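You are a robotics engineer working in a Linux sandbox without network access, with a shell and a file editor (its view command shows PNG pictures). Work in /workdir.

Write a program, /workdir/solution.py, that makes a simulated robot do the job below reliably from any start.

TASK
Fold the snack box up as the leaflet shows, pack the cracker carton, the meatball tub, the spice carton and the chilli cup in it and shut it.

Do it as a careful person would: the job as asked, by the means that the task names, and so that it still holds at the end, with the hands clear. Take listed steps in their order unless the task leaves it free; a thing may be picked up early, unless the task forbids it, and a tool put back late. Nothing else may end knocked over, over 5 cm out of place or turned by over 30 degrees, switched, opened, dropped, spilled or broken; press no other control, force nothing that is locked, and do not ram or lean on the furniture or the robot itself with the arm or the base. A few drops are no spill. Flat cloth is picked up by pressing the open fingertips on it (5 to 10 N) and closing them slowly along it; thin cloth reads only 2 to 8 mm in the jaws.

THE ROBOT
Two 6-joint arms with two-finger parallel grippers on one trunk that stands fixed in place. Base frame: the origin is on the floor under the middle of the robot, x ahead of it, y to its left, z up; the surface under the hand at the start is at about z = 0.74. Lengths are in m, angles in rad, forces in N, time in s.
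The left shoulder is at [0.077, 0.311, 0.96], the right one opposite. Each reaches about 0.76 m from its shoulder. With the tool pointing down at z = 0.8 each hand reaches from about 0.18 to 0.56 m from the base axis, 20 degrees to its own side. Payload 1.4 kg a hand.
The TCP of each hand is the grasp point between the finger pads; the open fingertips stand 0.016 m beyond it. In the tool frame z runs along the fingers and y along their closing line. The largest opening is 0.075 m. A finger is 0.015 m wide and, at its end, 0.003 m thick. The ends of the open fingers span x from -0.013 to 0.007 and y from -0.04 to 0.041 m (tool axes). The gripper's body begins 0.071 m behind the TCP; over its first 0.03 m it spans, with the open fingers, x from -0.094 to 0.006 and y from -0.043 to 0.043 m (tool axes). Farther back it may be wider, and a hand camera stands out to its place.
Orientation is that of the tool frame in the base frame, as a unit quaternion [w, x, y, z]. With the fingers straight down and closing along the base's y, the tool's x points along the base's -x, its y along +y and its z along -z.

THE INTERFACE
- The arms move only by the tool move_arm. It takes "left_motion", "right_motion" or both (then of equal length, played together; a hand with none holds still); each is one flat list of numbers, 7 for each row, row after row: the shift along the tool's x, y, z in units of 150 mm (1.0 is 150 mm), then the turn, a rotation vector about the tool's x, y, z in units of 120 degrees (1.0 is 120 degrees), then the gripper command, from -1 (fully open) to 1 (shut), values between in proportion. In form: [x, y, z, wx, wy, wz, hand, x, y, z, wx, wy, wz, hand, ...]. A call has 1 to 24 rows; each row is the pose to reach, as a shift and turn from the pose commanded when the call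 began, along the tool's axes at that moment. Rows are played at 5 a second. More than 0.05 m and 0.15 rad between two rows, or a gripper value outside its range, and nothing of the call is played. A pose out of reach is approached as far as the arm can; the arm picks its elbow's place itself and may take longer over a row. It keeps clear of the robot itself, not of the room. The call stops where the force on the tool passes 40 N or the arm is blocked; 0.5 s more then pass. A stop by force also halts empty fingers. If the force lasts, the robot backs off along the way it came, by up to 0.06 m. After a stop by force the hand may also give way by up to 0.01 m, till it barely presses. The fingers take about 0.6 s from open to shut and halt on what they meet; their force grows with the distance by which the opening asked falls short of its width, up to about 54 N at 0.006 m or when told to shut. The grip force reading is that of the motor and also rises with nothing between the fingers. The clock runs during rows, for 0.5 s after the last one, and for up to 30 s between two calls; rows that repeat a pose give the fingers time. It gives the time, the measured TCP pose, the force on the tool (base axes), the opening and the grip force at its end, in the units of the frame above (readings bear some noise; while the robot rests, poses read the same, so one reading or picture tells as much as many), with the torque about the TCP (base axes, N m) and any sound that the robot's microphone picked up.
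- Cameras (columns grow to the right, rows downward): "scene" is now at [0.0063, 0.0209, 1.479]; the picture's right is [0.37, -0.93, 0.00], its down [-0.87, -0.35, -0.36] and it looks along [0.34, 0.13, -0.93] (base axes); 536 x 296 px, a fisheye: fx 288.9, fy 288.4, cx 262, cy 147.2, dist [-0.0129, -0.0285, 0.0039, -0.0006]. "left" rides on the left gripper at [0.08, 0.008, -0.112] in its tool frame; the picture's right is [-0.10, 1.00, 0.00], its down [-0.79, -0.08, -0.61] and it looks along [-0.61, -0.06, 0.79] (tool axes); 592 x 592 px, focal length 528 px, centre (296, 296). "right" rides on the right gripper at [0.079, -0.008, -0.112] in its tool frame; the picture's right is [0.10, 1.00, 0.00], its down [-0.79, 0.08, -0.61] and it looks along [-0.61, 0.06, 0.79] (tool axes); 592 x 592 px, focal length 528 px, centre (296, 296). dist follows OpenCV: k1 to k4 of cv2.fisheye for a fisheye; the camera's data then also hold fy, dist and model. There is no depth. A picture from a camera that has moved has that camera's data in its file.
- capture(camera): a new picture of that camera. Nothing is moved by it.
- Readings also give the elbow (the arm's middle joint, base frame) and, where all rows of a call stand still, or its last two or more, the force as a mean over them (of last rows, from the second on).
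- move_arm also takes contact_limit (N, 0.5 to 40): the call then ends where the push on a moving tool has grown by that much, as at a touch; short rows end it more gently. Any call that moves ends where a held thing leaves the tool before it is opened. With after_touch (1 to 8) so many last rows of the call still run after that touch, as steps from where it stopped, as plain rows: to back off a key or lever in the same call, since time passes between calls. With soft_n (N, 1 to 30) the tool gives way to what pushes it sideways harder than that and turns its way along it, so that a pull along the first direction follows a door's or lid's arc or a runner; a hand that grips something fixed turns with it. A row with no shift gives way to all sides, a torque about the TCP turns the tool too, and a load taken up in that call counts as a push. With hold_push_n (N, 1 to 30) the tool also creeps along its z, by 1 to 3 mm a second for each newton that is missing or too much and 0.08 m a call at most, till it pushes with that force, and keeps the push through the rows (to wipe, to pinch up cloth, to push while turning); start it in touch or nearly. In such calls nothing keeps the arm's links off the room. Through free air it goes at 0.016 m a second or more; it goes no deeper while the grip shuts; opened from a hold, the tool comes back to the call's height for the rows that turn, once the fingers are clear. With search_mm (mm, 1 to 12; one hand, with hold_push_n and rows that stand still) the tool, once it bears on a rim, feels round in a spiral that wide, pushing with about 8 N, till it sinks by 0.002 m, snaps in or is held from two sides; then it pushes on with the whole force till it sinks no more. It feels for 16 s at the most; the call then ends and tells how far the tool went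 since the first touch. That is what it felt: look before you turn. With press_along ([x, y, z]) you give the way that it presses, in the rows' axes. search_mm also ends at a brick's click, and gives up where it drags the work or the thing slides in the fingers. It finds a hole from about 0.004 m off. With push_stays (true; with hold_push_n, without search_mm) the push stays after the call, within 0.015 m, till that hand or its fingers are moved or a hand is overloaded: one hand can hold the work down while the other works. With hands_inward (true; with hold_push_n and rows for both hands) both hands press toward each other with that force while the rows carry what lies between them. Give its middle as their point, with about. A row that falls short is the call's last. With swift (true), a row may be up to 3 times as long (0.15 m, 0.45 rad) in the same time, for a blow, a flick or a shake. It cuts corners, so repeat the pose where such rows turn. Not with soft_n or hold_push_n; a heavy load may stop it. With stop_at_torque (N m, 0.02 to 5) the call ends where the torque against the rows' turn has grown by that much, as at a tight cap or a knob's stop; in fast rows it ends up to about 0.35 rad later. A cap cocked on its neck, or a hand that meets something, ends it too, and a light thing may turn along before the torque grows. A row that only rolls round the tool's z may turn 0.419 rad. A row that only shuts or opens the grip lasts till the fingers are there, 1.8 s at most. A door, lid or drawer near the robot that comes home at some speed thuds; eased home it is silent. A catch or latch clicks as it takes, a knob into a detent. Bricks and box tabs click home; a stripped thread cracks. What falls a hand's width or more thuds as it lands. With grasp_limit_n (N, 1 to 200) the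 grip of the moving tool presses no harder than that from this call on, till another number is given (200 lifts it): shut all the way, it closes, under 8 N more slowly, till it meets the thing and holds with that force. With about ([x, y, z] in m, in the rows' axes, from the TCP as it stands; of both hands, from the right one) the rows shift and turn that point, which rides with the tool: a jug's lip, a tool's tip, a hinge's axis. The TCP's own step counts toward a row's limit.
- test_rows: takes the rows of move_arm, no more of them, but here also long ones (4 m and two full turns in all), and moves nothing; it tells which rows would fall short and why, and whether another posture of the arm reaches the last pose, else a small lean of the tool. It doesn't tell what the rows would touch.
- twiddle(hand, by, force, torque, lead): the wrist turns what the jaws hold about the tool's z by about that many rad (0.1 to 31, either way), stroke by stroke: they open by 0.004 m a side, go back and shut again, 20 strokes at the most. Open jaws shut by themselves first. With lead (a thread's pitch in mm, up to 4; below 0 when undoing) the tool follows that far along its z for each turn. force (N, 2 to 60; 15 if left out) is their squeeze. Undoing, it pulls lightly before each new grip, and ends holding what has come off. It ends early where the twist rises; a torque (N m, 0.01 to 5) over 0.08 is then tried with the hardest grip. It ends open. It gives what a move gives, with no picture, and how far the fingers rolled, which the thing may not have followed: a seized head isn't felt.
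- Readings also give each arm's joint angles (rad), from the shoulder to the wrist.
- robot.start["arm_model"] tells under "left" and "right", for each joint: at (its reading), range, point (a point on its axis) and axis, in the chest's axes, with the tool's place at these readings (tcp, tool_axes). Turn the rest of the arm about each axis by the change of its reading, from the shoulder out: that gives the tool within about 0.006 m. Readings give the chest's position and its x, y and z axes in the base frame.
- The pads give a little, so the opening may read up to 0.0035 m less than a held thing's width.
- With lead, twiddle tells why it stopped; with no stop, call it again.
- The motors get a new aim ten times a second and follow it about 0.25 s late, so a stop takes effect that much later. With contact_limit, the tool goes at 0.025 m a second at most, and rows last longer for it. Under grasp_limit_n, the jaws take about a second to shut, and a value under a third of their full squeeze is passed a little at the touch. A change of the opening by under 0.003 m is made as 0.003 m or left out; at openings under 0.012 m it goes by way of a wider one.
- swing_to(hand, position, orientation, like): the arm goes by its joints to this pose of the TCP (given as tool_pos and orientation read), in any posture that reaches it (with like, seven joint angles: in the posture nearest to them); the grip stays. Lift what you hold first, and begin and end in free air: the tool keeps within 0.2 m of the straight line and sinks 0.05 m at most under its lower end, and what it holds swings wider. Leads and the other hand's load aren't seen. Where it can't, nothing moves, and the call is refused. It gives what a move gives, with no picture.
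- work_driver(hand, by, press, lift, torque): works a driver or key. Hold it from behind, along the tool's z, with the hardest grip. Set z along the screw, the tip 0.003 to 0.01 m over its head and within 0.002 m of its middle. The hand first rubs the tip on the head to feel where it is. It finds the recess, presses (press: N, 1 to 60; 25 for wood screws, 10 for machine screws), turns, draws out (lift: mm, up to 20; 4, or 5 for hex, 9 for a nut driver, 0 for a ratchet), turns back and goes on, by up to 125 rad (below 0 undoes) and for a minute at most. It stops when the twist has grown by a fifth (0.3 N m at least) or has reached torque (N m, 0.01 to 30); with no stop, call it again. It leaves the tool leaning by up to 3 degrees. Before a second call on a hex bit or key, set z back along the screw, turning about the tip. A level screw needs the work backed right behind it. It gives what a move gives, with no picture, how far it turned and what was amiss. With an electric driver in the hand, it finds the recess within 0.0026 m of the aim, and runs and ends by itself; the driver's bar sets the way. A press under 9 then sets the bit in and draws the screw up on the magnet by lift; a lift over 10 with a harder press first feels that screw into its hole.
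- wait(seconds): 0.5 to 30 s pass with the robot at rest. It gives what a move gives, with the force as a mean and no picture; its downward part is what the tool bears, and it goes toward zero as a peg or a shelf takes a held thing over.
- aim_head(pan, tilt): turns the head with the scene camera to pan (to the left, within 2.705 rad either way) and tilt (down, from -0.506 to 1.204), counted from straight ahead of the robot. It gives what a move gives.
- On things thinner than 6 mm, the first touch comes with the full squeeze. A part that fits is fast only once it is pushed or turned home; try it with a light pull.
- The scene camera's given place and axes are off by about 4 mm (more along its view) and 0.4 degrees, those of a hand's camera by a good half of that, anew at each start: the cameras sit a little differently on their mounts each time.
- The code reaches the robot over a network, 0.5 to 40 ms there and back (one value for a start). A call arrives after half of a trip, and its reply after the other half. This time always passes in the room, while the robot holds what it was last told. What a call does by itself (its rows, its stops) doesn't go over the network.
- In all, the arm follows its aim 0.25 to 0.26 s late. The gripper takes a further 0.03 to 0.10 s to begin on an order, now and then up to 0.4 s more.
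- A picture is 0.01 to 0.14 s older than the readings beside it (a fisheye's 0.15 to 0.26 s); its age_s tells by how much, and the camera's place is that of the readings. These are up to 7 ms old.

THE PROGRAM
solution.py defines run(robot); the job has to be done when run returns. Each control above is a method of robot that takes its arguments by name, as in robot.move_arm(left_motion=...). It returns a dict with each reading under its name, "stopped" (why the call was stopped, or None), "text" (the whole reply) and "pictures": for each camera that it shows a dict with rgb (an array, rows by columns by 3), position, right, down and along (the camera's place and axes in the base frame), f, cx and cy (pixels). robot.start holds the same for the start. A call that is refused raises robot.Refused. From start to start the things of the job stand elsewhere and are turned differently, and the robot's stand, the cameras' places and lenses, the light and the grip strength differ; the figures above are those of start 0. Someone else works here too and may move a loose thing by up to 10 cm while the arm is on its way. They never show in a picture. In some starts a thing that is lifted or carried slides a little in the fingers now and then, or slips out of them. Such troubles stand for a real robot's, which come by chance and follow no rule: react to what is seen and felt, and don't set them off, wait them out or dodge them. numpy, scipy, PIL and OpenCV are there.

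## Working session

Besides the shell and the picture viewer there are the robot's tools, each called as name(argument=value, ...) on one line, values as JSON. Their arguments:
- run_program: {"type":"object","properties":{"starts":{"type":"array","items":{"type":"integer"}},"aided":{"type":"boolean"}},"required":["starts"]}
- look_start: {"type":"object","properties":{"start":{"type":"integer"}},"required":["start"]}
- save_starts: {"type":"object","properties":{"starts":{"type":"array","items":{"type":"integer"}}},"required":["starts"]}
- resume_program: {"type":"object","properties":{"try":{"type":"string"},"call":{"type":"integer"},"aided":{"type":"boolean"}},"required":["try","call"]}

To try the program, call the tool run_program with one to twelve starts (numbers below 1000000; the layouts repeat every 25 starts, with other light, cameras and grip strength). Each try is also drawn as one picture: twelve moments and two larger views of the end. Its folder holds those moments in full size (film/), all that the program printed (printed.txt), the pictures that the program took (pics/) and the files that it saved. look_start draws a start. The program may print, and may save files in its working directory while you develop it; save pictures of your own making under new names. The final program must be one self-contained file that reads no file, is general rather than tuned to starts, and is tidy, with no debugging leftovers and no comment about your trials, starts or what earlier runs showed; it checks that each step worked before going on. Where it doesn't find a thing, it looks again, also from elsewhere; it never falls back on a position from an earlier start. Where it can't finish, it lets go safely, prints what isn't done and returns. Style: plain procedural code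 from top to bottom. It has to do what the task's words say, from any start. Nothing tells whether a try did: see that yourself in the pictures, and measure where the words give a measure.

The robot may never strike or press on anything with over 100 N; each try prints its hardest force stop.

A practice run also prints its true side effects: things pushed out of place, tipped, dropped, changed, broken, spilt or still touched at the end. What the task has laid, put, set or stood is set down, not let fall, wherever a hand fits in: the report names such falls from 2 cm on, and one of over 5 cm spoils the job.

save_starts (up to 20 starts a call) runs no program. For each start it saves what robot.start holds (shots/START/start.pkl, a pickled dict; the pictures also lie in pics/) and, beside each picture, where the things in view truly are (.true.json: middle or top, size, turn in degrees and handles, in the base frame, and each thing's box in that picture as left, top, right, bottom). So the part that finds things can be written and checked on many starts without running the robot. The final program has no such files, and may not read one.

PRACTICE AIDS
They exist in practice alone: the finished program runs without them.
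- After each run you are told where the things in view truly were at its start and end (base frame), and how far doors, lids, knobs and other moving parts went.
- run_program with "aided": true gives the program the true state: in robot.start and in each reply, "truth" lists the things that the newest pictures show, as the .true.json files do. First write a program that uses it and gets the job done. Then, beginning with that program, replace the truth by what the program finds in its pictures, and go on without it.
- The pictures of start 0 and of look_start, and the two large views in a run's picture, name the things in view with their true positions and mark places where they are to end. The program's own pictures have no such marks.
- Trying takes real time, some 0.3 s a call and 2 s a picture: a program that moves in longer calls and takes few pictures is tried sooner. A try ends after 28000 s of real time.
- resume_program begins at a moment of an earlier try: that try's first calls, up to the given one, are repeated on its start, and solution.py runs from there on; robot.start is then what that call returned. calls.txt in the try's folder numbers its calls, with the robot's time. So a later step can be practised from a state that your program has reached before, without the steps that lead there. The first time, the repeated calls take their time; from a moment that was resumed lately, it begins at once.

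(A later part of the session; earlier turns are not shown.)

```bash
cd /workdir && cat src/i_pack.py src/k_job.py; cat exp2/dev.py
```

```text
# ------------------------------------------------------------------ seeing the goods

# name: length, width, height, the colour that it is printed with and its place in the box
GOODS = {"cracker carton": (66, 44, 24, (165, 50, 55), (-40, -33)), "meatball tub": (56, 56, 26, (55, 55, 55), (36, -37)),
         "spice carton": (52, 36, 22, (45, 125, 85), (40, 26)), "chilli cup": (44, 44, 24, (195, 95, 70), (-38, 29))}
CREAM = (200, 196, 185)


def is_round(name):
    return GOODS[name][0] == GOODS[name][1]


def likeness(name, yaw, step, blur):
    """A picture of a good's top on a dark ground, the part of it that is to be compared, and the top alone."""
    length, width, _, ink, _ = GOODS[name]
    half = int((np.hypot(length, width * (not is_round(name))) / 2 + 6) / step)
    grid = step * (np.moveaxis(np.mgrid[:4 * half + 2, :4 * half + 2, :1], 0, -1)[:, :, 0] / 2 - half - 0.25) @ rot(Z, yaw)
    u, v = 2 * abs(grid[..., 0]) / length, 2 * grid[..., 1] / width
    if is_round(name):
        beyond, writing = (np.hypot(u, v) - 1) * width / 2, np.hypot(u, v) < 0.64
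        inked = np.select([abs(np.hypot(u, v) - 0.815) < 0.04, np.hypot(u, v) < 0.5], [1, 0.22])
    else:
        beyond, writing = np.maximum((u - 1) * length, (abs(v) - 1) * width) / 2, (u < 0.55) & (abs(v - 0.32) < 0.25)
        inked = np.select([writing, (u < 0.9) & (abs(v - 0.32) < 0.42), (u < 0.7) & (abs(v + 0.5) < 0.13)], [0.5, 0, 0.7], 1)
    colours = np.where(beyond[..., None] < 0, CREAM + inked[..., None] * (vec(*ink) - CREAM), 70)
    return [cv2.resize(np.float32(image), None, fx=0.5, fy=0.5, interpolation=cv2.INTER_AREA)
            for image in (cv2.GaussianBlur(colours, (0, 0), 2 * blur / step), (beyond < 2 * blur) & ~writing, beyond < -blur)]


def match_good(view, name, middle, reach, floor, yaws):
    """The place (x, y, yaw) within reach of the middle at which the view looks most like a good on this floor, and how much."""
    top = vec(*middle[:2], TABLE + floor + GOODS[name][2])
    blur = max(1.15, 0.9 * np.linalg.norm(top - camera_pose(view)[0]) / view["lens"]["f"])
    step, results = 2 if view["camera"] == "scene" else 0.8, []
    count = int((reach + 46) / step)
    pixels = project(view, top + step * np.moveaxis(np.mgrid[-count:count + 1, -count:count + 1, :1], 0, -1)[:, :, 0])
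    image, clear = cv2.GaussianBlur(sample(view["rgb"], pixels) + 3, (0, 0), 1 / step), np.float32(sample(view["clear"], pixels))

    def pattern(rgb):
        return rgb[..., 2] / cv2.GaussianBlur(rgb[..., 1] + rgb[..., 2], (0, 0), 4 * blur / step) - 0.5

    def mean(plane, weights):
        return cv2.matchTemplate(plane, weights / weights.sum(), cv2.TM_CCORR)

    seen = pattern(image)
    for yaw in yaws[:1] if is_round(name) else yaws:
        colours, compared, alone = likeness(name, yaw, step, blur)
        wanted = pattern(colours) - np.average(pattern(colours), weights=compared)
        spreads = (mean(seen**2, compared) - mean(seen, compared)**2 + 3e-4) * np.average(wanted**2, weights=compared)
        score = cv2.matchTemplate(seen, wanted * compared, cv2.TM_CCORR) / compared.sum() / np.sqrt(spreads)
        tint = np.log([mean(image[..., i], alone) / np.average(colours[..., i], weights=alone) for i in range(3)])
        score -= np.maximum(0, np.ptp(tint, axis=0) - 0.15) + 2 * np.maximum(0, 0.85 - mean(clear, alone))
        cell = vec(*np.unravel_index(score.argmax(), score.shape))
        results.append((score.max(), *top[:2] + step * (cell + len(alone) // 2 - count), yaw))
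    return vec(*max(results)[1:]), max(results)[0]


def floor_at(place):
    if (abs(to_box(vec(*place[:2], TABLE))[:2]) < (BASE_X, BASE_Y)).all():
        return CARD
    return BOARD_TOP * (cv2.pointPolygonTest(S["board"], tuple(place[:2]), False) > 0)


def sight(view, name, near, reach):
    """The place of a good in a hand's view, or None where it is not within reach of this place."""
    place = match_good(view, name, near, reach, floor_at(near), range(0, 360, 10))[0]
    place, score = match_good(view, name, place, 12, floor_at(place), place[2] + np.arange(-7.5, 8, 1.5))
    return place if score > 0.57 else None


def find_goods():
    """See from the head roughly where the board and the goods are."""
    park()
    view = snap("scene")
    S["board"] = find_board(view)
    S["things"]["board"] = board_points(35)
    for name in GOODS:
        if not is_packed(name):
            S["goods"][name] = match_good(view, name, (500, 80), 400, BOARD_TOP, range(0, 360, 10))[0]


def places_to_search(name):
    yield S["goods"][name]
    find_goods()
    yield S["goods"][name]
    yield S["box"]
    yield from (S["board"] + S["board"].mean(0)) / 2
    yield from np.linspace(S["box"][:2], S["board"].mean(0), 4)[1:3]


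def locate(name):
    """Measure with the left hand's camera where a good is."""
    for near in places_to_search(name):
        here = read_joints("left")
        goals = outlooks("left", [vec(*near[:2], TABLE + 30)], 12, (190, 300), 0.8)
        for goal in sorted(goals, key=lambda goal: np.linalg.norm(joints_for("left", goal) - here))[:2]:
            view = snap_from("left", goal)
            place = view and sight(view, name, near, 100)
            if place is not None:
                S["goods"][name] = place
                return
        S["goods"][name] = vec(*S["board"].mean(0), 0)
    raise Trouble("the " + name + " is nowhere to be seen")


def good_points(name):
    """Points round a good's sides, in the base frame."""
    (length, width, height, _, _), place = GOODS[name], S["goods"][name]
    outline = CIRCLE if is_round(name) else np.clip(1.5 * np.vstack([CIRCLE, CIRCLE @ rot(Z, 15)]), -1, 1)
    outline = (outline * vec(length, width, 0) / 2) @ rot(Z, place[2]).T + vec(*place[:2], TABLE + floor_at(place))
    return np.vstack([outline + level * height * Z for level in (0.4, 1)])


def is_packed(name):
    """Whether the good stands in the box, clear of where the wings and the flap go in."""
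    points = to_box(good_points(name))[:, :2] if name in S["goods"] else np.inf
    return bool(np.all((points > vec(-81, -76)) & (points < vec(81, 60))))


# ------------------------------------------------------------------ packing

GRIP_HEIGHT = 9  # of the fingertips over a good's foot


def round_good(place, toward, by, width):
    """The aim that has the jaws round a good; the gripper leans toward a bearing with its camera underneath."""
    axes = lean(toward, by, -90)
    return aim(vec(*place[:2], TABLE + floor_at(place) + GRIP_HEIGHT + max(0, by - 30) / 2) + 4 * axes[:, 2] * [1, 1, 0], axes, width)


def carrying(pick, put):
    """The way from over the place where a good stands to over its place in the box."""
    inward = (shoulder("left") - pick["tip"]) * [1, 1, 0]
    lifted = moved(pick, 45 * Z)
    return [lifted, dict(lifted, tip=lifted["tip"] + unit(inward) * max(0, np.linalg.norm(inward) - 470)), moved(put, 68 * Z)]


def plan_transfer(name):
    """The aims that pick the good up and put it down with the same lean, and its width between the jaws."""
    (length, width, _, _, slot), place, plans = GOODS[name], S["goods"][name], []
    target, things = from_box([*slot, 0]), [S["things"]["leaflet"], board_points(BOARD_TOP + 3)]
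    things += [good_points(other) for other in GOODS if other != name]

    def margin(goal):
        return min(0, spare("left", goal) - 0.14, (room(joints_for("left", goal)) - 3) / 100)

    for span, turns in [(width, range(0, 360, 15))] if is_round(name) else [(width, (0, 180)), (length, (90, 270))]:
        room, hold_room = (room_around("left", min(OPEN, span + extra), things) for extra in (18, 8))
        for by in range(15, 50, 3):
            picks = [(margin(goal) - abs(wrap(place[2] + turn - bearing(shoulder("left") - goal["tip"]))) / 2e4, turn, goal)
                     for turn in turns for goal in [round_good(place, place[2] + turn, by, span)]]
            room, hold_room = hold_room, room
            puts = [(margin(goal) - abs(toward - 90) / 2e3 * (not is_round(name)) - abs(toward - 105) / 2e4, toward, goal)
                    for toward in range(90, 136 if is_round(name) else 103, 3) for goal in [round_good(target, S["box"][2] + toward, by, span)]]
            room, hold_room = hold_room, room
            (first, turn, pick), (second, toward, put) = (max(options, key=lambda option: option[0]) for options in (picks, puts))
            way = min(margin(goal) for goal in steps(moved(pick, 45 * Z), carrying(pick, put), 60, 20))
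            plans.append((first + second + way - by / 2e3 - 0.02 * (span > 60), pick, put, vec(*target[:2], S["box"][2] + toward - turn)))
    return max(plans, key=lambda plan: plan[0])[1:]


def set_down(goal):
    """Lower the held good to this aim and let go of it."""
    move("left", [moved(goal, 12 * Z)], step=12, persist=0)
    move("left", [moved(goal, -1.5 * Z, force=-0.7 * Z)], step=4, rest=1, persist=0)
    opened = dict(goal, tip=read_tip("left"), width=min(OPEN, goal["width"] + 8), squeeze=0)
    move("left", [opened], rest=2)
    move("left", [moved(opened, 20 * Z), moved(opened, 68 * Z)], step=14)


def transfer(name):
    """Take a good from where it was seen to its place in the box."""
    pick, put, packed = plan_transfer(name)
    span, place, closing = pick["width"], S["goods"][name], pick["axes"][:, 1]
    set_jaws("left", min(OPEN, span + 18))
    swing("left", moved(pick, 50 * Z, width=min(OPEN, span + 18)), rest=3)
    seen = sight(snap("left"), name, place, 20)
    if seen is None or np.linalg.norm((seen - place) * [1, 1, not is_round(name)]) > 10:
        raise Trouble("the " + name + " is not where it was")
    pick["tip"] += closing * (closing[:2] @ (seen - place)[:2])
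    move("left", [dict(pick, width=min(OPEN, span + 18))], step=10, rest=1)
    pick, put = (dict(goal, squeeze=span) for goal in (pick, put))
    move("left", [pick], rest=9, grasp_limit_n=7.5)
    if not -5 < read_width("left") - span < 3:
        raise Trouble("the jaws did not close on the " + name)
    move("left", carrying(pick, put), step=20, rest=2, persist=0)
    if read_width("left") < span - 6:
        raise Trouble("the " + name + " slipped out")
    if not box_in_place("left"):
        move("left", carrying(pick, put)[1::-1], step=20, persist=0)
        set_down(pick)
        raise Trouble("the box is not where it was")
    set_down(put)
    S["goods"][name] = packed


# ------------------------------------------------------------------ the job

# For each stage of the work: between which places (x, y, yaw) the box is to stand, and how far it then reaches toward the board.
STATIONS = {"near side": ((385, -255, -5), (410, -215, 5), 225), "far side": ((360, -255, -5), (400, -215, 5), 225),
            "roll": ((355, -215, -5), (390, -185, 5), 118), "back": ((355, -235, -5), (390, -195, 5), 105),
            "far wing": ((363, -215, -23), (387, -185, -13), 105), "near wing": ((413, -205, -8), (437, -175, 2), 105),
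            "packing": ((360, -175, -3), (385, -145, 10), 97), "shutting": ((345, -205, -8), (415, -130, 14), 85)}


def station(stage):
    """The limits of the box's place at a stage of the work: in the hands' reach, on the table, clear of board and leaflet."""
    low, high = np.array(STATIONS[stage][:2], float)
    high[1] = min(high[1], S["board"][:, 1].min() - STATIONS[stage][2])
    low[1] = min(low[1], high[1] - 25)
    if stage == "near side":
        low[0] = max(low[0], S["edge"] + 162)
        high[0] = low[0] + 28
    high[0] = np.clip(S["things"]["leaflet"][:, 0].min() - 160, low[0] + 16, high[0])
    return low, high


def free_hands():
    for hand in HANDS:
        try:
            let_go(hand)
        except Trouble as trouble:
            print("While letting go:", trouble)


def attempt(panels, step, *arguments):
    """Do a step that moves the box or these panels, free the hands if it goes wrong, and see what came of it."""
    before = dict(S["angles"])
    try:
        step(*arguments)
    except Trouble as trouble:
        print("Trying again:", trouble)
        free_hands()
    look([name for name in CREASES if name in panels or abs(S["angles"][name] - before[name]) > 10], before)


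def bring_to(stage):
    low, high = station(stage)
    for tries in range(7):
        leeway = max(2 * (stage == S.get("stage")), tries - 2) * vec(3, 3, 1)
        if (S["box"] > low - leeway).all() and (S["box"] < high + leeway).all():
            S["stage"] = stage
            return
        upright = any(S["angles"][end + " side"] > 60 for end in ENDS)
        attempt([], carry if upright else slide, (low + high) / 2)
    raise Trouble("the box could not be moved to where it can be worked on")


def fold(panel, least, stage, step, *arguments):
    """Repeat a step till the panel stands at the least angle."""
    for _ in range(4):
        if S["angles"][panel] < least:
            bring_to(stage)
            attempt([panel], step, *arguments)
    if S["angles"][panel] < least:
        raise Trouble("the " + panel + " does not stay folded")


def learn_hands(count):
    """Calibrate both hands on the flat blank, and once more if the blank was moved meanwhile."""
    for _ in range(4):
        find_box([S["angles"]])
        was, errors = S["box"], {camera: known.copy() for camera, known in S["errors"].items()}
        try:
            for hand in HANDS:
                calibrate(hand, count)
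                park()
            find_box([S["angles"]])
            if (abs(S["box"] - was) < (2.5, 2.5, 1)).all():
                S["calibrated"] = True
                return
        except Trouble as trouble:
            print("Trying again:", trouble)
        S["errors"] = errors
    raise Trouble("the hands' cameras could not be calibrated")


def get_ready():
    survey()
    learn_hands(6)
    bring_to("near side")
    learn_hands(11)


def fold_wings(least):
    for end in ENDS:
        fold(end + " wing", 42, end + " wing", turn_wing, end)
        fold(end + " wing", least, end + " wing", flatten_wing, end)


def fold_up():
    for end in ("near", "far"):
        fold(end + " side", 13, end + " side", lift_side, end)
        fold(end + " side", 70, end + " side", raise_side, end)
    for end in ENDS:
        fold(end + " front ear", 68, "far side", turn_front_ear, end)
    fold("front wall", 30, "far side", raise_front_wall)
    for _ in range(5):
        if not (is_rolled() and S["seated"]):
            bring_to("roll")
            attempt(ROLLED, reseat_tabs if is_rolled() else roll_front_wall)
    if not is_rolled():
        raise Trouble("the front wall does not stay rolled")
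    S["angles"].update({end + " front ear": 90 for end in ENDS})
    for end in ENDS:
        fold(end + " back ear", 60, "back", turn_back_ear, end)
        fold(end + " back ear", 84, "back", flatten_back_ear, end)
    fold("back wall", 15, "back", raise_back_wall)
    fold("lid", 28, "back", raise_lid)
    fold_wings(87)
    fold("flap", 45, "near wing", turn_flap)


def pack(name):
    for tries in range(6):
        locate(name)
        if is_packed(name):
            return
        try:
            if tries < 5:
                transfer(name)
        except Trouble as trouble:
            print("Trying again:", trouble)
            free_hands()
            look()
            bring_to("packing")
    raise Trouble("the " + name + " is not in the box")


def pack_goods():
    """Pack the goods one by one, then see that they all still stand as they should."""
    bring_to("packing")
    find_goods()
    for name in [*GOODS, *GOODS]:
        pack(name)


def shut_box():
    for tries in range(5):
        if tries and S["angles"]["back wall"] < 65:
            fold_wings(89)
        bring_to("shutting")
        attempt(SHUT, shut_lid)
        if is_shut():
            return
    raise Trouble("the lid does not stay shut")


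def run(robot):
    to_do = {"finding the box": get_ready, "folding it up": fold_up, "packing the goods": pack_goods, "shutting it": shut_box}
    try:
        begin(robot)
        for stage in list(to_do):
            to_do[stage]()
            del to_do[stage]
        print("The box is folded, packed and shut.")
        park()
    except Trouble as trouble:
        free_hands()
        print("Stopped because", trouble, "- not done:", ", ".join(to_do) or "parking the arms")
"""dev harness: loads src/*.py into one namespace, logs calls with the truth, saves state after every look"""
import sys,glob,pickle,copy,traceback,time,os
for _f in sorted(glob.glob('/workdir/src/*.py')): exec(compile(open(_f).read(),_f,'exec'),globals())
np.set_printoptions(precision=1,suppress=True,linewidth=200)
D={}
NM={'Sf':'far side','Sn':'near side','Eff':'far front ear','Efn':'near front ear','FW':'front wall','WT':'wall top','IW':'inner wall','Ebf':'far back ear','Ebn':'near back ear','BW':'back wall','L':'lid','Wf':'far wing','Wn':'near wing','LF':'flap'}
AB={v:k for k,v in NM.items()}
SH={'right side':'Sn','left side':'Sf','right front ear':'Efn','left front ear':'Eff','right back ear':'Ebn','left back ear':'Ebf','front wall':'FW','wall top':'WT','inner wall':'IW','back wall':'BW','lid':'L','lid flap':'LF','right lid wing':'Wn','left lid wing':'Wf'}
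def true_angles(T=None): T=T or D['truth']; return {NM[v]:T['snack box '+k]['now'] for k,v in SH.items() if 'snack box '+k in T}
def true_box(T=None): b=(T or D['truth'])['snack box']; return vec(b['centre'][0]*1000,b['centre'][1]*1000,wrap(b['yaw']-180))
def where():
    return '>'.join(f'{f.name}:{f.lineno}' for f in traceback.extract_stack() if '/src/' in f.filename and f.name not in('move','play','run','attempt','fold','fold_up','call','get_ready'))
def state(T=None):
    T=T or D['truth']
    if 'snack box' not in T: return ''
    A=true_angles(T); return ' '.join(f'{k}={A[v]:.0f}' for k,v in NM.items() if abs(A.get(v,0))>0.6)+' box %.0f %.0f y%.0f'%tuple(true_box(T))+' z%.0f t%s'%(T['snack box']['centre'][2]*1000-741,T['snack box']['tilt'])
_call=call
def call(name,**a):
    r=_call(name,**a); D['n']+=1
    for t in r.get('truth',[]): D['truth'][t['name']]=t
    e={k:v for k,v in r.items() if k not in('pictures','arm_model','truth','text')}; e.update(n=D['n'],name=name,truth=dict(D['truth']),where=where(),sent0=dict(S.get('sent',{})),args=a)
    if name=='move_arm':
        try: e['hands']={h:(to_box(read_tip(h)),to_box(read_tip(h,1)),to_box(read_tip(h,-1)),read_width(h),r[h+'_grasp_force']) for h in HANDS}; e['moved']=[h for h in HANDS if h+'_motion' in a]
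        except KeyError: pass
    if name=='capture': D['last']=r['pictures'][a['camera']]
    D['log'].append(e)
    if name in('move_arm','swing_to','wait'):
        for l in r['text'].split('\n'):
            if l and not l.startswith(('left_','right_','chest','head','time_s','left joints','right joints','truth','stops so far')): print('\n  >>',D['n'],e['where'],l[:110])
    return r
_play=play
def play(ways,*a,**k):
    _play(ways,*a,**k)
    if D['log']: D['log'][-1]['push']={h:(read_push(h,S['aim'][h]['finger'])@rot(Z,S['box'][2]),to_box(S['aim'][h]['tip']),S['aim'][h]['finger']) for h in HANDS}
def plain(): return copy.deepcopy({k:v for k,v in S.items() if k not in('robot','reply')})
def mark(tag=''):
    D['marks'][D['n']]=(plain(),{k:v for k,v in S['reply'].items() if k not in('pictures','text','truth')},dict(D['truth']),D['fold'])
def pack_view(v): return dict(camera=v['camera'],picture=dict(v['lens'],rgb=cv2.imencode('.png',v['lens']['rgb'])[1]),clear=np.packbits(v['clear']))
_fit=fit_box
def fit_box(views,doubtful):
    s=plain(); ok=_fit(views,doubtful)
    if not os.environ.get('DRY'): pickle.dump((s,[pack_view(v) for v in views],doubtful,dict(D['truth'])),open('fit%03d.pkl'%D['n'],'wb'))
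    if not ok: print('  fit not borne out',len(views),support(views),[(AB[n],support(views,rims_of(family(n)))) for n in doubtful])
    return ok
_look=look
def look(doubtful=(),before=None):
    t=time.time()
    try: _look(doubtful,before)
    except Trouble as e:
        if not D['truth'] or not D['cheat']: raise
        print('  LOOK FAILED',e)
    if D['truth']:
        A=true_angles(); err={AB[n]:round(S['angles'][n]-A[n]) for n in A if abs(S['angles'][n]-A[n])>3}
        off=S['box']-true_box()-(S.get('gauge',0))
        print(D['n'],'t=%.0f'%S['reply']['time_s'],state(),'| off',off,err or '','%.0fs'%(time.time()-t))
        if D['cheat'] and S['calibrated']:
            S['angles'].update({n:A[n] for n in A if abs(S['angles'][n]-A[n])>6})
            if (abs(off)>[8,8,3]).any(): print('  CHEAT pose'); S['box']=true_box()+S.get('gauge',0)
    else: print(D['n'],'t=%.0f'%S['reply']['time_s'],' '.join(f"{k}={S['angles'][v]:.0f}" for k,v in NM.items() if abs(S['angles'][v])>2),'box',S['box'])
    mark()
_cal=calibrate
def calibrate(h,c):
    t=time.time(); v=_cal(h,c); e=S['errors'][h]
    if D['truth']: S['gauge']=S['box']-true_box()
    print(D['n'],'cal',h,len(v),support(v),'joints',np.degrees(e[:6]),'base',e[12:15],'lag',np.degrees(S['lag'][h]).round(2),'nudge %.2f'%np.std([x['nudge'][:3] for x in v]),'%.0fs'%(time.time()-t))
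_survey=survey
def survey():
    _survey(); L=S['things']['leaflet']; print(D['n'],'survey edge',S['edge'],'board low %.0f'%S['board'][:,1].min(),'leaflet',L[0,:2],L[-41,:2],'box',S['box'],state()); mark()
_attempt=attempt
def attempt(panels,step,*a):
    key=(step.__name__,str(a)); D['tries'][key]=D['tries'].get(key,0)+1
    if step.__name__ not in('carry','slide') and D['tries'][key]>D['most']: raise Trouble('dev: too many tries of %s'%(key,))
    print('#',D['n'],step.__name__,*[np.round(x) if isinstance(x,np.ndarray) else x for x in a],end=' '); return _attempt(panels,step,*a)
_fold=fold
def fold(panel,*a):
    D['fold']+=1
    if D['stop'] and D['stop']==a[2].__name__: raise Trouble('dev stop')
    if S['angles']['inner wall']<90 or 'front' not in panel: _fold(panel,*a)
def good_truth(name): t=D['truth'].get(name); return vec(1000*t['centre'][0],1000*t['centre'][1],t['yaw']),round(t['foot_top_z'][0]*1000-740),t['tilt']
_sight=sight
def sight(view,name,near,reach):
    p=_sight(view,name,near,reach); s=match_good(view,name,p,3,floor_at(p),[p[2]])[1] if p is not None else match_good(view,name,near,reach,floor_at(near),range(0,360,10))[1]
    o=''
    if name in D['truth']:
        t,z,tilt=good_truth(name); o='z%d t%s '%(z,tilt)
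        if p is not None: e=p-t-S.get('gauge',0); e[2]=wrap(e[2])*(not is_round(name)); o+='err %s'%e
    print(D['n'],'sight',name[:3],'%.2f'%s,o,'' if p is None or floor_at(p)!=CARD else 'in box %s'%to_box(vec(*p[:2],0))[:2]); return p
_pack=pack
def pack(name):
    _pack(name); mark(); print(D['n'],'t=%.0f'%S['reply']['time_s'],'packed',name)
def go(robot,at=None,cheat=True,stop=None,body=None,most=2):
    if not os.environ.get('DRY'): sys.stdout=open('log.txt','w',buffering=1)
    D.update(n=0,log=[],truth={},marks={},fold=0,first=0,cheat=cheat,stop=stop,tries={},most=most); t=time.time(); g=globals()
    for x in robot.start.get('truth',[]): D['truth'][x['name']]=x
    if at:
        D['marks']={k:v for k,v in pickle.load(open(glob.glob(f'/workdir/runs/{at[0]}*')[0]+'/marks.pkl','rb')).items() if k<=at[1]}
        s,r,D['truth'],D['first']=copy.deepcopy(D['marks'][at[1]]); D['n']=at[1]
        g['begin']=lambda robot:(S.update(goods={}),S.update(s),S.update(robot=robot,reply=robot.start if 'left_tool_pos' in robot.start else r))
        if D['first']: g['get_ready']=lambda:None
    try:
        if body: begin(robot); body()
        else: run(robot)
    except Exception as e: print('FAIL',e,'' if isinstance(e,Trouble) else traceback.format_exc()[-900:])
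    finally:
        print('END',D['n'],'t=%.0f'%S['reply']['time_s'],'real %.0fs'%(time.time()-t),state())
        pickle.dump(D['marks'],open('marks.pkl','wb')); pickle.dump(D['log'],open('log.pkl','wb'))
```

```bash
cd /workdir && cat tools/lv.py; python3 tools/lv.py 102 15 955 990 BW,L,LF,Wf,Wn
```

```text
"lv.py run start first last [keys] [hands]: per-call view of a log"
import sys,pickle,glob,os; os.environ['DRY']='1'; sys.path[:0]=['/workdir/exp2']
from dev import *
L=pickle.load(open(f'/workdir/runs/{sys.argv[1]}_start{sys.argv[2]}/log.pkl','rb')); a,b=int(sys.argv[3]),int(sys.argv[4])
keys=sys.argv[5].split(',') if len(sys.argv)>5 and sys.argv[5] else []; hs=[h for h in HANDS if h[0] in (sys.argv[6] if len(sys.argv)>6 else 'lr')]
f=lambda v:' '.join('%.0f'%x for x in v); f1=lambda v:' '.join('%.1f'%x for x in v)
for e in L:
    if a<=e['n']<=b and 'hands' in e and not(e['where'].split('>')[-1].startswith(('swing','set_jaws')) and 'arrive' not in e['where']):
        s=f"{e['n']} {e['where'].split('>')[0 if 'bring' not in e['where'] else 1].split(':')[1]}>{e['where'].split('>')[-1][:9]}"
        for h in hs:
            if h in e['moved'] or len(hs)==1:
                p=e.get('push',{}).get(h); fi=p[2] if p else 0
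                s+=f" |{h[0]} {f(e['hands'][h][fi if fi>=0 else 2])}"+(f" ({f(e['hands'][h][fi if fi>=0 else 2]-p[1])}) F {f1(p[0])}" if p else '')+" w%.1f g%.0f"%e['hands'][h][3:]
        if 'snack box' in e['truth']:
            A=true_angles(e['truth']); s+=' | '+' '.join(('%s=%.1f' if k in('WT','IW') else '%s=%.0f')%(k,A.get(NM[k],0)) for k in keys)+' b '+f(true_box(e['truth']))
        if '|l' in s or '|r' in s: print(s)
955 149>lower_lid |l 8 77 52 (-1 1 -0) F -0.0 -0.6 -11.9 w0.0 g0 |r -14 -86 33 (-4 -1 -6) F -0.9 -0.4 1.4 w59.9 g0 | BW=90 L=63 LF=55 Wf=91 Wn=91 b 373 -173 3
956 149>lower_lid |l 8 76 52 (-1 1 -0) F 0.0 -0.6 -12.1 w0.0 g0 |r -14 -87 36 (-4 -2 -4) F 0.3 1.3 -2.1 w62.9 g0 | BW=90 L=66 LF=55 Wf=91 Wn=91 b 373 -173 3
957 149>lower_lid |r -14 -82 37 (-2 3 2) F -0.2 0.8 0.5 w63.0 g1 | BW=90 L=64 LF=55 Wf=91 Wn=91 b 373 -173 3
958 149>lower_lid |l -14 111 99 (-2 1 -1) F 0.2 -0.2 0.1 w0.0 g0 | BW=90 L=64 LF=55 Wf=91 Wn=91 b 373 -172 3
959 149>work:327 |l -10 92 97 (2 0 3) F 0.3 -1.6 -0.9 w0.0 g0 |r -14 -82 36 (-2 3 1) F -0.5 -0.1 1.0 w62.9 g0 | BW=90 L=65 LF=58 Wf=91 Wn=91 b 373 -172 3
960 149>work:327 |l -11 91 95 (1 -1 1) F 0.0 -0.9 -0.7 w0.0 g0 |r -13 -84 36 (-1 1 1) F -0.1 0.1 0.2 w62.9 g0 | BW=88 L=68 LF=58 Wf=91 Wn=91 b 373 -172 3
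961 149>work:327 |l -12 87 84 (0 3 -2) F -0.1 -1.5 -0.8 w0.0 g0 |r -13 -84 36 (-1 1 1) F -0.0 0.1 0.4 w62.9 g0 | BW=85 L=72 LF=66 Wf=91 Wn=91 b 373 -172 3
962 149>work:327 |l -13 85 84 (-1 1 -2) F -0.2 -1.4 -0.6 w0.0 g0 |r -12 -85 35 (-0 -0 0) F -0.0 0.3 0.1 w63.0 g0 | BW=85 L=72 LF=68 Wf=91 Wn=91 b 373 -172 3
963 149>work:327 |l -13 77 79 (-1 3 -2) F -0.1 -2.3 -1.0 w0.0 g0 |r -12 -84 35 (-0 1 0) F -0.0 0.1 0.4 w63.0 g0 | BW=85 L=72 LF=82 Wf=91 Wn=91 b 373 -172 3
964 149>work:327 |l -13 76 79 (-1 2 -2) F -0.2 -2.6 -0.9 w0.0 g0 |r -12 -86 36 (0 -1 1) F 0.4 0.8 -0.7 w63.0 g0 | BW=85 L=72 LF=83 Wf=91 Wn=91 b 373 -172 3
965 149>work:327 |l -15 66 77 (-3 2 -1) F -0.3 -2.4 -0.6 w0.0 g0 |r -11 -84 36 (1 1 1) F 0.6 0.9 -1.0 w63.0 g0 | BW=85 L=72 LF=100 Wf=91 Wn=91 b 373 -172 3
966 149>work:327 |l -15 65 77 (-3 1 -1) F -0.1 -2.4 -0.6 w0.0 g0 |r -11 -86 36 (1 -1 1) F 0.5 1.2 -1.3 w63.0 g0 | BW=85 L=72 LF=100 Wf=91 Wn=91 b 373 -173 3
967 149>work:327 |l -14 64 78 (-2 0 0) F -0.1 -2.2 -0.5 w0.0 g0 |r -12 -84 35 (0 1 0) F 0.3 0.9 -1.0 w63.0 g1 | BW=85 L=72 LF=101 Wf=91 Wn=91 b 373 -173 3
968 149>work:327 |l -15 60 72 (-3 6 -4) F 0.1 -3.8 -1.4 w0.0 g0 |r -11 -86 36 (1 -1 1) F 0.5 1.4 -1.8 w63.0 g0 | BW=85 L=72 LF=108 Wf=91 Wn=91 b 373 -173 3
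969 149>work:327 |l -15 57 71 (-3 3 -5) F -0.0 -3.2 -0.7 w0.0 g0 |r -12 -84 35 (0 1 -0) F 0.1 1.0 -0.9 w63.1 g1 | BW=85 L=72 LF=113 Wf=91 Wn=91 b 373 -173 3
970 149>work:327 |l -15 57 72 (-3 3 -4) F -0.1 -3.0 -0.1 w0.0 g0 |r -11 -85 35 (1 0 0) F -0.2 0.9 -0.5 w63.1 g1 | BW=85 L=72 LF=113 Wf=91 Wn=91 b 373 -173 3
971 149>work:327 |l -15 56 72 (-3 2 -4) F -0.0 -2.7 0.2 w0.0 g0 |r -11 -85 35 (1 0 0) F -0.5 0.6 0.1 w63.1 g1 | BW=85 L=72 LF=114 Wf=91 Wn=91 b 373 -173 3
972 149>work:327 |l -13 53 69 (-1 0 2) F -0.0 -3.1 -0.4 w0.0 g0 |r -12 -85 35 (0 -0 0) F -0.6 0.7 -0.1 w63.0 g0 | BW=85 L=72 LF=118 Wf=91 Wn=91 b 373 -173 3
973 149>work:327 |l -12 52 62 (0 -2 4) F 0.0 -3.2 -0.6 w0.0 g0 |r -12 -85 35 (0 0 0) F -0.8 0.6 0.0 w63.0 g0 | BW=85 L=72 LF=113 Wf=91 Wn=91 b 373 -174 3
974 149>work:327 |l -12 52 61 (-0 -2 3) F -0.1 -2.7 -0.7 w0.0 g0 |r -12 -85 35 (-0 0 0) F -0.9 0.6 0.3 w63.0 g0 | BW=85 L=72 LF=113 Wf=91 Wn=91 b 373 -174 3
975 149>work:327 |l -13 53 59 (-1 -1 1) F -0.1 -2.2 -0.4 w0.0 g0 |r -13 -85 35 (-1 0 0) F -0.7 0.8 0.2 w63.0 g1 | BW=85 L=72 LF=110 Wf=91 Wn=91 b 373 -173 3
976 149>shut_lid: |l -12 60 55 (-0 2 -3) F -0.1 -2.0 0.3 w0.0 g0 |r -12 -26 73 (-0 2 5) F 0.9 3.5 -4.4 w68.0 g0 | BW=90 L=68 LF=108 Wf=91 Wn=91 b 373 -172 3
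977 149>shut_lid: |l -12 63 51 (-0 5 -7) F -0.3 -2.7 1.5 w0.0 g0 |r -12 -24 70 (-0 1 8) F 1.8 5.0 -9.4 w68.0 g0 | BW=90 L=70 LF=105 Wf=91 Wn=91 b 373 -171 3
978 149>shut_lid: |l -12 63 51 (-0 5 -7) F -0.3 -2.8 1.4 w0.0 g0 |r -13 -24 69 (-1 0 11) F 2.6 7.1 -14.9 w68.2 g1 | BW=91 L=70 LF=105 Wf=91 Wn=91 b 373 -171 3
979 149>shut_lid: |l -12 64 50 (-0 6 -8) F -0.3 -2.7 1.5 w0.0 g0 |r -12 -24 69 (-0 -1 14) F 3.3 8.8 -19.6 w68.2 g2 | BW=91 L=70 LF=105 Wf=91 Wn=91 b 373 -170 3
980 149>shut_lid: |l -11 71 51 (1 2 -9) F -1.0 1.9 3.7 w0.0 g0 |r -12 -19 69 (0 4 16) F 2.7 5.6 -17.7 w68.5 g3 | BW=91 L=70 LF=104 Wf=91 Wn=91 b 373 -165 4
981 149>shut_lid: |l -11 78 51 (1 2 -9) F -1.0 2.7 3.4 w0.0 g0 |r -11 -16 68 (1 7 15) F 2.0 2.6 -15.8 w68.6 g3 | BW=88 L=73 LF=101 Wf=91 Wn=91 b 373 -159 5
982 149>shut_lid: |l 3 113 83 (-7 13 -17) F 0.6 -2.5 1.8 w0.0 g0 | BW=87 L=86 LF=-18 Wf=91 Wn=90 b 380 -162 -1
983 149>shut_lid: |l -1 81 89 (-1 23 -16) F -0.5 -2.3 1.9 w0.0 g0 | BW=87 L=92 LF=-84 Wf=91 Wn=90 b 379 -168 -1
984 149>shut_lid: |l -2 77 52 (-2 19 0) F 0.2 -5.8 -13.6 w0.0 g0 | BW=88 L=95 LF=-79 Wf=91 Wn=90 b 379 -173 -1
985 149>shut_lid: |r -14 -62 112 (-2 1 -1) F -0.7 -1.3 1.8 w68.0 g0 | BW=88 L=95 LF=-79 Wf=91 Wn=90 b 379 -173 -1
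986 149>let_go:63 |l 1 74 56 (3 -3 4) F 0.0 -0.3 -1.1 w0.0 g0 | BW=67 L=58 LF=-40 Wf=90 Wn=90 b 379 -177 -2
987 149>let_go:67 |l -8 90 96 (-2 1 -3) F 0.3 -0.2 0.2 w0.0 g0 | BW=67 L=58 LF=-39 Wf=90 Wn=90 b 379 -177 -2
```

```bash
cd /workdir && ls runs | tail -20; python3 tools/lv.py 101 4 835 900 BW,L,LF,Wf,Wn | tail -42
```

```text
092_start18
092_start21
092_start23
092_start4
092_start9
093_start4
094_start4
095_start4
096_start4
097_start4
098_start4
099_start4
100_start4
101_start4
102_start0
102_start15
102_start18
102_start23
102_start5
102_start8
848 62>shove:346 |l 5 77 53 (-1 -0 0) F 0.3 -1.3 -11.7 w0.0 g0 |r -12 -122 25 (-2 -2 3) F 1.2 5.4 -3.3 w9.2 g0 | BW=44 L=39 LF=55 Wf=91 Wn=88 b 380 -164 2
849 62>shove:346 |l 6 77 52 (-1 -0 0) F 0.1 -1.1 -12.1 w0.0 g0 |r -12 -122 25 (-2 -2 3) F 1.3 5.9 -3.4 w9.2 g0 | BW=45 L=39 LF=55 Wf=91 Wn=88 b 380 -164 2
850 62>shove:346 |l 6 77 53 (-1 -1 1) F 0.2 -1.5 -12.3 w0.0 g0 |r -12 -112 33 (-2 4 6) F 1.0 3.9 -2.7 w9.2 g0 | BW=60 L=39 LF=55 Wf=91 Wn=88 b 380 -164 2
851 62>shove:346 |l 6 77 53 (-1 -1 0) F 0.2 -1.3 -12.0 w0.0 g0 |r -12 -110 34 (-2 3 2) F -0.1 2.6 -1.0 w9.2 g0 | BW=63 L=39 LF=55 Wf=91 Wn=88 b 380 -164 2
852 62>shove:346 |l 5 77 53 (-1 -1 1) F 0.2 -1.1 -12.0 w0.0 g0 |r -12 -106 35 (-2 1 -0) F 0.4 2.7 -0.8 w9.2 g0 | BW=66 L=39 LF=55 Wf=91 Wn=88 b 380 -164 2
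853 62>shove:346 |l 5 77 52 (-1 -0 0) F 0.2 -0.9 -11.8 w0.0 g0 |r -13 -101 38 (-3 2 -1) F -0.4 1.7 -0.5 w9.2 g0 | BW=74 L=39 LF=55 Wf=91 Wn=88 b 380 -164 2
854 62>shove:346 |l 6 78 53 (-1 -0 1) F 0.3 -1.4 -12.0 w0.0 g0 |r -13 -95 40 (-3 2 -2) F -0.6 0.8 0.4 w9.2 g0 | BW=81 L=39 LF=55 Wf=91 Wn=88 b 380 -164 2
855 62>shove:346 |l 6 77 53 (-1 -1 1) F 0.3 -0.9 -11.8 w0.0 g0 |r -11 -91 42 (-1 0 -1) F -0.5 1.5 -0.2 w9.2 g0 | BW=85 L=40 LF=55 Wf=91 Wn=88 b 380 -164 2
856 62>shove:346 |l 6 77 53 (-1 -1 1) F 0.1 -0.4 -11.8 w0.0 g0 |r -11 -85 44 (-1 -0 -1) F 0.1 2.1 -0.8 w9.2 g0 | BW=90 L=42 LF=55 Wf=91 Wn=88 b 380 -164 2
857 62>lower_lid |l 6 77 53 (-1 -0 1) F 0.3 -0.8 -11.8 w0.0 g0 |r -11 -87 37 (-1 -2 -2) F -0.4 2.3 -2.9 w20.3 g1 | BW=90 L=55 LF=55 Wf=91 Wn=88 b 380 -164 2
858 62>lower_lid |l 6 77 53 (-1 -1 1) F 0.1 -0.4 -11.7 w0.0 g0 |r -12 -86 33 (-2 -1 -6) F -0.6 0.8 -1.0 w35.2 g0 | BW=90 L=60 LF=55 Wf=91 Wn=88 b 380 -164 2
859 62>lower_lid |l 6 78 53 (-1 -0 0) F 0.2 -0.8 -11.8 w0.0 g0 |r -14 -84 34 (-4 1 -5) F -0.9 -0.2 -0.2 w50.3 g0 | BW=90 L=59 LF=55 Wf=91 Wn=88 b 380 -164 2
860 62>lower_lid |l 6 77 53 (-1 -0 1) F 0.2 -0.9 -11.8 w0.0 g0 |r -15 -83 34 (-5 2 -5) F -0.5 0.0 -0.1 w60.1 g0 | BW=90 L=63 LF=55 Wf=91 Wn=88 b 380 -164 2
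861 62>lower_lid |l 6 77 53 (-1 -0 1) F 0.2 -0.7 -11.7 w0.0 g0 |r -16 -84 36 (-6 1 -4) F -0.3 0.7 -0.7 w63.1 g0 | BW=90 L=67 LF=55 Wf=91 Wn=88 b 380 -164 2
862 62>tuck_flap |r -14 -82 36 (-2 3 1) F 0.7 1.5 -0.9 w63.3 g0 | BW=90 L=65 LF=55 Wf=91 Wn=88 b 380 -164 2
863 62>tuck_flap |l -13 111 99 (-1 1 -1) F 0.2 -0.7 -0.3 w0.0 g0 | BW=90 L=65 LF=55 Wf=91 Wn=88 b 380 -162 2
864 62>work:324 |l -13 93 94 (-1 1 -0) F -0.2 -0.1 -0.1 w0.0 g0 |r -12 -82 36 (0 3 1) F 0.3 0.5 -0.4 w63.1 g0 | BW=89 L=67 LF=58 Wf=91 Wn=88 b 381 -162 2
865 62>work:324 |l -14 93 92 (-2 1 -2) F -0.0 0.0 -0.2 w0.0 g0 |r -12 -82 35 (0 3 0) F 0.1 -0.1 0.3 w63.1 g0 | BW=89 L=68 LF=58 Wf=91 Wn=88 b 380 -162 2
866 62>work:324 |l -14 88 83 (-2 4 -3) F 0.0 -0.6 0.0 w0.0 g0 |r -12 -84 35 (-0 1 -0) F -0.2 -0.4 1.1 w63.1 g1 | BW=86 L=72 LF=66 Wf=91 Wn=88 b 380 -162 2
867 62>work:324 |l -14 85 85 (-2 1 -1) F 0.3 -1.0 -0.2 w0.0 g0 |r -12 -84 36 (-0 1 1) F -0.0 -0.2 1.0 w63.3 g0 | BW=85 L=72 LF=67 Wf=91 Wn=88 b 381 -162 2
868 62>work:324 |l -13 77 78 (-1 3 -3) F 0.2 -1.2 -0.2 w0.0 g0 |r -11 -85 35 (1 0 0) F 0.0 -0.1 0.9 w63.3 g0 | BW=85 L=73 LF=82 Wf=91 Wn=88 b 381 -162 2
869 62>work:324 |l -14 76 79 (-2 2 -2) F 0.4 -1.8 -0.3 w0.0 g0 |r -11 -85 35 (1 0 0) F -0.0 -0.0 0.8 w63.3 g0 | BW=85 L=72 LF=83 Wf=91 Wn=88 b 381 -162 2
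870 62>work:324 |l -13 75 79 (-1 1 -2) F 0.3 -1.8 0.2 w0.0 g0 |r -11 -84 35 (1 1 0) F -0.2 -0.2 1.2 w63.3 g0 | BW=85 L=72 LF=85 Wf=91 Wn=88 b 381 -162 2
871 62>work:324 |l -10 65 80 (2 1 2) F 0.3 -3.0 -1.0 w0.0 g0 |r -12 -85 35 (0 0 0) F -0.2 -0.2 1.0 w63.3 g0 | BW=85 L=72 LF=100 Wf=91 Wn=88 b 381 -162 2
872 62>work:324 |l -12 58 71 (-0 4 -5) F -0.2 -2.5 -0.2 w0.0 g0 |r -12 -86 36 (0 -1 1) F -0.2 0.1 0.7 w63.3 g0 | BW=85 L=72 LF=112 Wf=91 Wn=88 b 381 -164 2
873 62>work:324 |l -12 56 73 (-0 2 -3) F -0.4 -2.6 0.1 w0.0 g0 |r -12 -86 36 (0 -1 1) F -0.0 0.7 -0.1 w63.3 g1 | BW=85 L=72 LF=113 Wf=91 Wn=88 b 381 -164 2
874 62>work:324 |l -12 55 74 (-0 1 -2) F -0.5 -2.3 0.3 w0.0 g0 |r -12 -86 36 (0 -1 1) F 0.3 1.2 -1.0 w63.3 g0 | BW=85 L=72 LF=114 Wf=91 Wn=88 b 381 -164 2
875 62>work:324 |l -13 51 71 (-1 -2 4) F -0.3 -2.6 -0.6 w0.0 g0 |r -12 -86 35 (0 -1 0) F 0.4 1.6 -1.6 w63.3 g0 | BW=85 L=72 LF=121 Wf=91 Wn=88 b 381 -164 2
876 62>work:324 |l -13 52 68 (-1 -1 1) F -0.1 -2.5 -1.0 w0.0 g0 |r -11 -86 35 (1 -1 0) F 0.5 1.8 -2.0 w63.3 g0 | BW=85 L=73 LF=121 Wf=91 Wn=88 b 381 -164 2
877 62>work:324 |l -13 54 56 (-1 0 -2) F -0.1 -2.0 -0.5 w0.0 g0 |r -11 -85 35 (1 -0 0) F 0.2 1.7 -1.6 w63.3 g1 | BW=86 L=78 LF=120 Wf=91 Wn=88 b 381 -164 2
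878 62>tuck_flap |l -12 59 54 (-0 1 -4) F -0.3 -0.7 1.0 w0.0 g0 |r -12 -29 68 (0 -1 0) F 0.1 2.7 -2.8 w68.4 g0 | BW=88 L=77 LF=114 Wf=91 Wn=88 b 381 -166 2
879 62>tuck_flap |l -13 60 53 (-1 2 -5) F -0.1 -1.7 0.8 w0.0 g0 |r -12 -26 64 (0 -1 2) F 0.5 3.1 -6.5 w68.4 g0 | BW=90 L=78 LF=117 Wf=91 Wn=88 b 381 -166 2
880 62>tuck_flap |l -13 60 52 (-1 2 -6) F -0.2 -1.3 1.0 w0.0 g0 |r -12 -25 60 (-0 -1 2) F 0.9 3.8 -9.8 w68.4 g0 | BW=90 L=81 LF=123 Wf=91 Wn=88 b 381 -166 2
881 62>tuck_flap |l -13 60 52 (-1 2 -6) F -0.2 -1.4 0.9 w0.0 g0 |r -12 -25 59 (-0 -2 4) F 1.7 5.2 -13.4 w68.5 g0 | BW=90 L=81 LF=124 Wf=91 Wn=88 b 381 -166 2
882 62>tuck_flap |l -13 68 53 (-1 -0 -7) F -0.8 2.0 3.2 w0.0 g0 |r -13 -22 57 (-1 1 4) F 0.9 2.1 -11.1 w68.7 g2 | BW=90 L=83 LF=124 Wf=91 Wn=88 b 380 -161 3
883 62>tuck_flap |l -13 76 55 (-1 -0 -5) F -0.7 2.6 2.2 w0.0 g0 |r -14 -22 56 (-2 1 3) F 0.7 0.8 -10.7 w68.8 g2 | BW=87 L=87 LF=106 Wf=91 Wn=88 b 380 -158 3
884 62>tuck_flap |l 8 100 98 (-2 0 -2) F -0.0 0.8 0.3 w0.0 g0 | BW=88 L=95 LF=85 Wf=90 Wn=88 b 377 -159 3
885 62>tuck_flap |l -2 60 103 (-2 2 -2) F -0.2 0.5 0.9 w0.0 g0 | BW=88 L=95 LF=85 Wf=90 Wn=88 b 377 -159 3
886 62>tuck_flap |l -10 69 45 (-10 11 -7) F 0.7 -1.6 -10.4 w0.0 g0 | BW=88 L=95 LF=85 Wf=90 Wn=88 b 377 -159 3
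887 62>tuck_flap |r -12 -61 113 (0 2 0) F 0.0 -0.4 0.3 w68.3 g0 | BW=88 L=95 LF=85 Wf=90 Wn=88 b 377 -159 3
888 62>let_go:63 |l -8 68 49 (1 -1 4) F 0.3 -0.5 -1.4 w0.0 g0 | BW=88 L=95 LF=85 Wf=90 Wn=88 b 377 -159 3
889 62>let_go:67 |l -16 81 90 (-2 -0 -2) F 0.0 0.7 0.9 w0.0 g0 | BW=88 L=95 LF=85 Wf=90 Wn=88 b 377 -159 3
```

```bash
cd /workdir && python3 tools/lv.py 102 15 940 982 BW,L,LF,Wf,Wn,Sf,Sn,Ebf,Ebn,FW r | cut -c1-200 | awk 'NR%2==0'; python3 tools/lv.py 101 4 856 884 BW,L,LF,Wf,Wn,Sf,Sn,Ebf,Ebn,FW r | awk 'NR%3==0'
```

```text
941 149>lower_lid |r -13 -134 20 (-3 1 -1) F 0.1 -0.5 0.4 w8.0 g0 | BW=32 L=40 LF=56 Wf=91 Wn=91 Sf=89 Sn=89 Ebf=91 Ebn=91 FW=89 b 373 -175 3
943 149>shove:349 |r -13 -120 27 (-3 -3 1) F 1.4 3.9 -2.1 w8.0 g0 | BW=44 L=39 LF=56 Wf=91 Wn=91 Sf=89 Sn=89 Ebf=91 Ebn=91 FW=90 b 373 -173 3
945 149>shove:349 |r -13 -113 33 (-3 1 3) F 1.0 3.1 -1.9 w8.1 g1 | BW=57 L=39 LF=56 Wf=91 Wn=91 Sf=89 Sn=89 Ebf=91 Ebn=91 FW=90 b 373 -173 3
947 149>shove:349 |r -12 -104 38 (-2 1 0) F 1.2 2.2 -0.9 w8.0 g0 | BW=68 L=39 LF=56 Wf=91 Wn=91 Sf=89 Sn=89 Ebf=91 Ebn=91 FW=90 b 373 -173 3
949 149>shove:349 |r -12 -95 40 (-2 1 -2) F -0.1 1.0 0.1 w8.0 g0 | BW=80 L=39 LF=56 Wf=91 Wn=91 Sf=89 Sn=89 Ebf=91 Ebn=91 FW=90 b 373 -173 3
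951 149>shove:349 |r -12 -86 42 (-2 -1 -3) F 1.0 2.0 -0.5 w7.8 g0 | BW=90 L=39 LF=56 Wf=91 Wn=91 Sf=89 Sn=89 Ebf=91 Ebn=91 FW=90 b 373 -173 3
953 149>lower_lid |r -10 -94 31 (-0 -9 -9) F -0.3 2.4 -0.7 w34.9 g0 | BW=90 L=54 LF=55 Wf=91 Wn=91 Sf=89 Sn=89 Ebf=91 Ebn=91 FW=90 b 373 -173 3
955 149>lower_lid |r -14 -86 33 (-4 -1 -6) F -0.9 -0.4 1.4 w59.9 g0 | BW=90 L=63 LF=55 Wf=91 Wn=91 Sf=89 Sn=89 Ebf=91 Ebn=92 FW=90 b 373 -173 3
957 149>lower_lid |r -14 -82 37 (-2 3 2) F -0.2 0.8 0.5 w63.0 g1 | BW=90 L=64 LF=55 Wf=91 Wn=91 Sf=89 Sn=89 Ebf=91 Ebn=92 FW=90 b 373 -173 3
959 149>work:327 |r -14 -82 36 (-2 3 1) F -0.5 -0.1 1.0 w62.9 g0 | BW=90 L=65 LF=58 Wf=91 Wn=91 Sf=89 Sn=89 Ebf=91 Ebn=92 FW=89 b 373 -172 3
961 149>work:327 |r -13 -84 36 (-1 1 1) F -0.0 0.1 0.4 w62.9 g0 | BW=85 L=72 LF=66 Wf=91 Wn=91 Sf=89 Sn=89 Ebf=91 Ebn=92 FW=89 b 373 -172 3
963 149>work:327 |r -12 -84 35 (-0 1 0) F -0.0 0.1 0.4 w63.0 g0 | BW=85 L=72 LF=82 Wf=91 Wn=91 Sf=89 Sn=89 Ebf=90 Ebn=90 FW=89 b 373 -172 3
965 149>work:327 |r -11 -84 36 (1 1 1) F 0.6 0.9 -1.0 w63.0 g0 | BW=85 L=72 LF=100 Wf=91 Wn=91 Sf=89 Sn=89 Ebf=89 Ebn=89 FW=89 b 373 -172 3
967 149>work:327 |r -12 -84 35 (0 1 0) F 0.3 0.9 -1.0 w63.0 g1 | BW=85 L=72 LF=101 Wf=91 Wn=91 Sf=89 Sn=89 Ebf=89 Ebn=89 FW=89 b 373 -173 3
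969 149>work:327 |r -12 -84 35 (0 1 -0) F 0.1 1.0 -0.9 w63.1 g1 | BW=85 L=72 LF=113 Wf=91 Wn=91 Sf=89 Sn=89 Ebf=89 Ebn=89 FW=89 b 373 -173 3
971 149>work:327 |r -11 -85 35 (1 0 0) F -0.5 0.6 0.1 w63.1 g1 | BW=85 L=72 LF=114 Wf=91 Wn=91 Sf=89 Sn=89 Ebf=89 Ebn=89 FW=89 b 373 -173 3
973 149>work:327 |r -12 -85 35 (0 0 0) F -0.8 0.6 0.0 w63.0 g0 | BW=85 L=72 LF=113 Wf=91 Wn=91 Sf=89 Sn=89 Ebf=89 Ebn=89 FW=89 b 373 -174 3
975 149>work:327 |r -13 -85 35 (-1 0 0) F -0.7 0.8 0.2 w63.0 g1 | BW=85 L=72 LF=110 Wf=91 Wn=91 Sf=89 Sn=89 Ebf=89 Ebn=89 FW=89 b 373 -173 3
977 149>shut_lid: |r -12 -24 70 (-0 1 8) F 1.8 5.0 -9.4 w68.0 g0 | BW=90 L=70 LF=105 Wf=91 Wn=91 Sf=89 Sn=89 Ebf=90 Ebn=90 FW=89 b 373 -171 3
979 149>shut_lid: |r -12 -24 69 (-0 -1 14) F 3.3 8.8 -19.6 w68.2 g2 | BW=91 L=70 LF=105 Wf=91 Wn=91 Sf=89 Sn=89 Ebf=92 Ebn=92 FW=90 b 373 -170 3
981 149>shut_lid: |r -11 -16 68 (1 7 15) F 2.0 2.6 -15.8 w68.6 g3 | BW=88 L=73 LF=101 Wf=91 Wn=91 Sf=89 Sn=89 Ebf=92 Ebn=92 FW=89 b 373 -159 5
858 62>lower_lid |r -12 -86 33 (-2 -1 -6) F -0.6 0.8 -1.0 w35.2 g0 | BW=90 L=60 LF=55 Wf=91 Wn=88 Sf=92 Sn=89 Ebf=91 Ebn=91 FW=90 b 380 -164 2
861 62>lower_lid |r -16 -84 36 (-6 1 -4) F -0.3 0.7 -0.7 w63.1 g0 | BW=90 L=67 LF=55 Wf=91 Wn=88 Sf=92 Sn=89 Ebf=91 Ebn=91 FW=90 b 380 -164 2
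864 62>work:324 |r -12 -82 36 (0 3 1) F 0.3 0.5 -0.4 w63.1 g0 | BW=89 L=67 LF=58 Wf=91 Wn=88 Sf=92 Sn=89 Ebf=91 Ebn=91 FW=90 b 381 -162 2
867 62>work:324 |r -12 -84 36 (-0 1 1) F -0.0 -0.2 1.0 w63.3 g0 | BW=85 L=72 LF=67 Wf=91 Wn=88 Sf=92 Sn=89 Ebf=91 Ebn=91 FW=90 b 381 -162 2
870 62>work:324 |r -11 -84 35 (1 1 0) F -0.2 -0.2 1.2 w63.3 g0 | BW=85 L=72 LF=85 Wf=91 Wn=88 Sf=92 Sn=89 Ebf=91 Ebn=91 FW=90 b 381 -162 2
873 62>work:324 |r -12 -86 36 (0 -1 1) F -0.0 0.7 -0.1 w63.3 g1 | BW=85 L=72 LF=113 Wf=91 Wn=88 Sf=92 Sn=89 Ebf=90 Ebn=91 FW=90 b 381 -164 2
876 62>work:324 |r -11 -86 35 (1 -1 0) F 0.5 1.8 -2.0 w63.3 g0 | BW=85 L=73 LF=121 Wf=91 Wn=88 Sf=92 Sn=89 Ebf=90 Ebn=91 FW=90 b 381 -164 2
879 62>tuck_flap |r -12 -26 64 (0 -1 2) F 0.5 3.1 -6.5 w68.4 g0 | BW=90 L=78 LF=117 Wf=91 Wn=88 Sf=92 Sn=89 Ebf=90 Ebn=91 FW=90 b 381 -166 2
882 62>tuck_flap |r -13 -22 57 (-1 1 4) F 0.9 2.1 -11.1 w68.7 g2 | BW=90 L=83 LF=124 Wf=91 Wn=88 Sf=92 Sn=89 Ebf=90 Ebn=91 FW=89 b 380 -161 3
```

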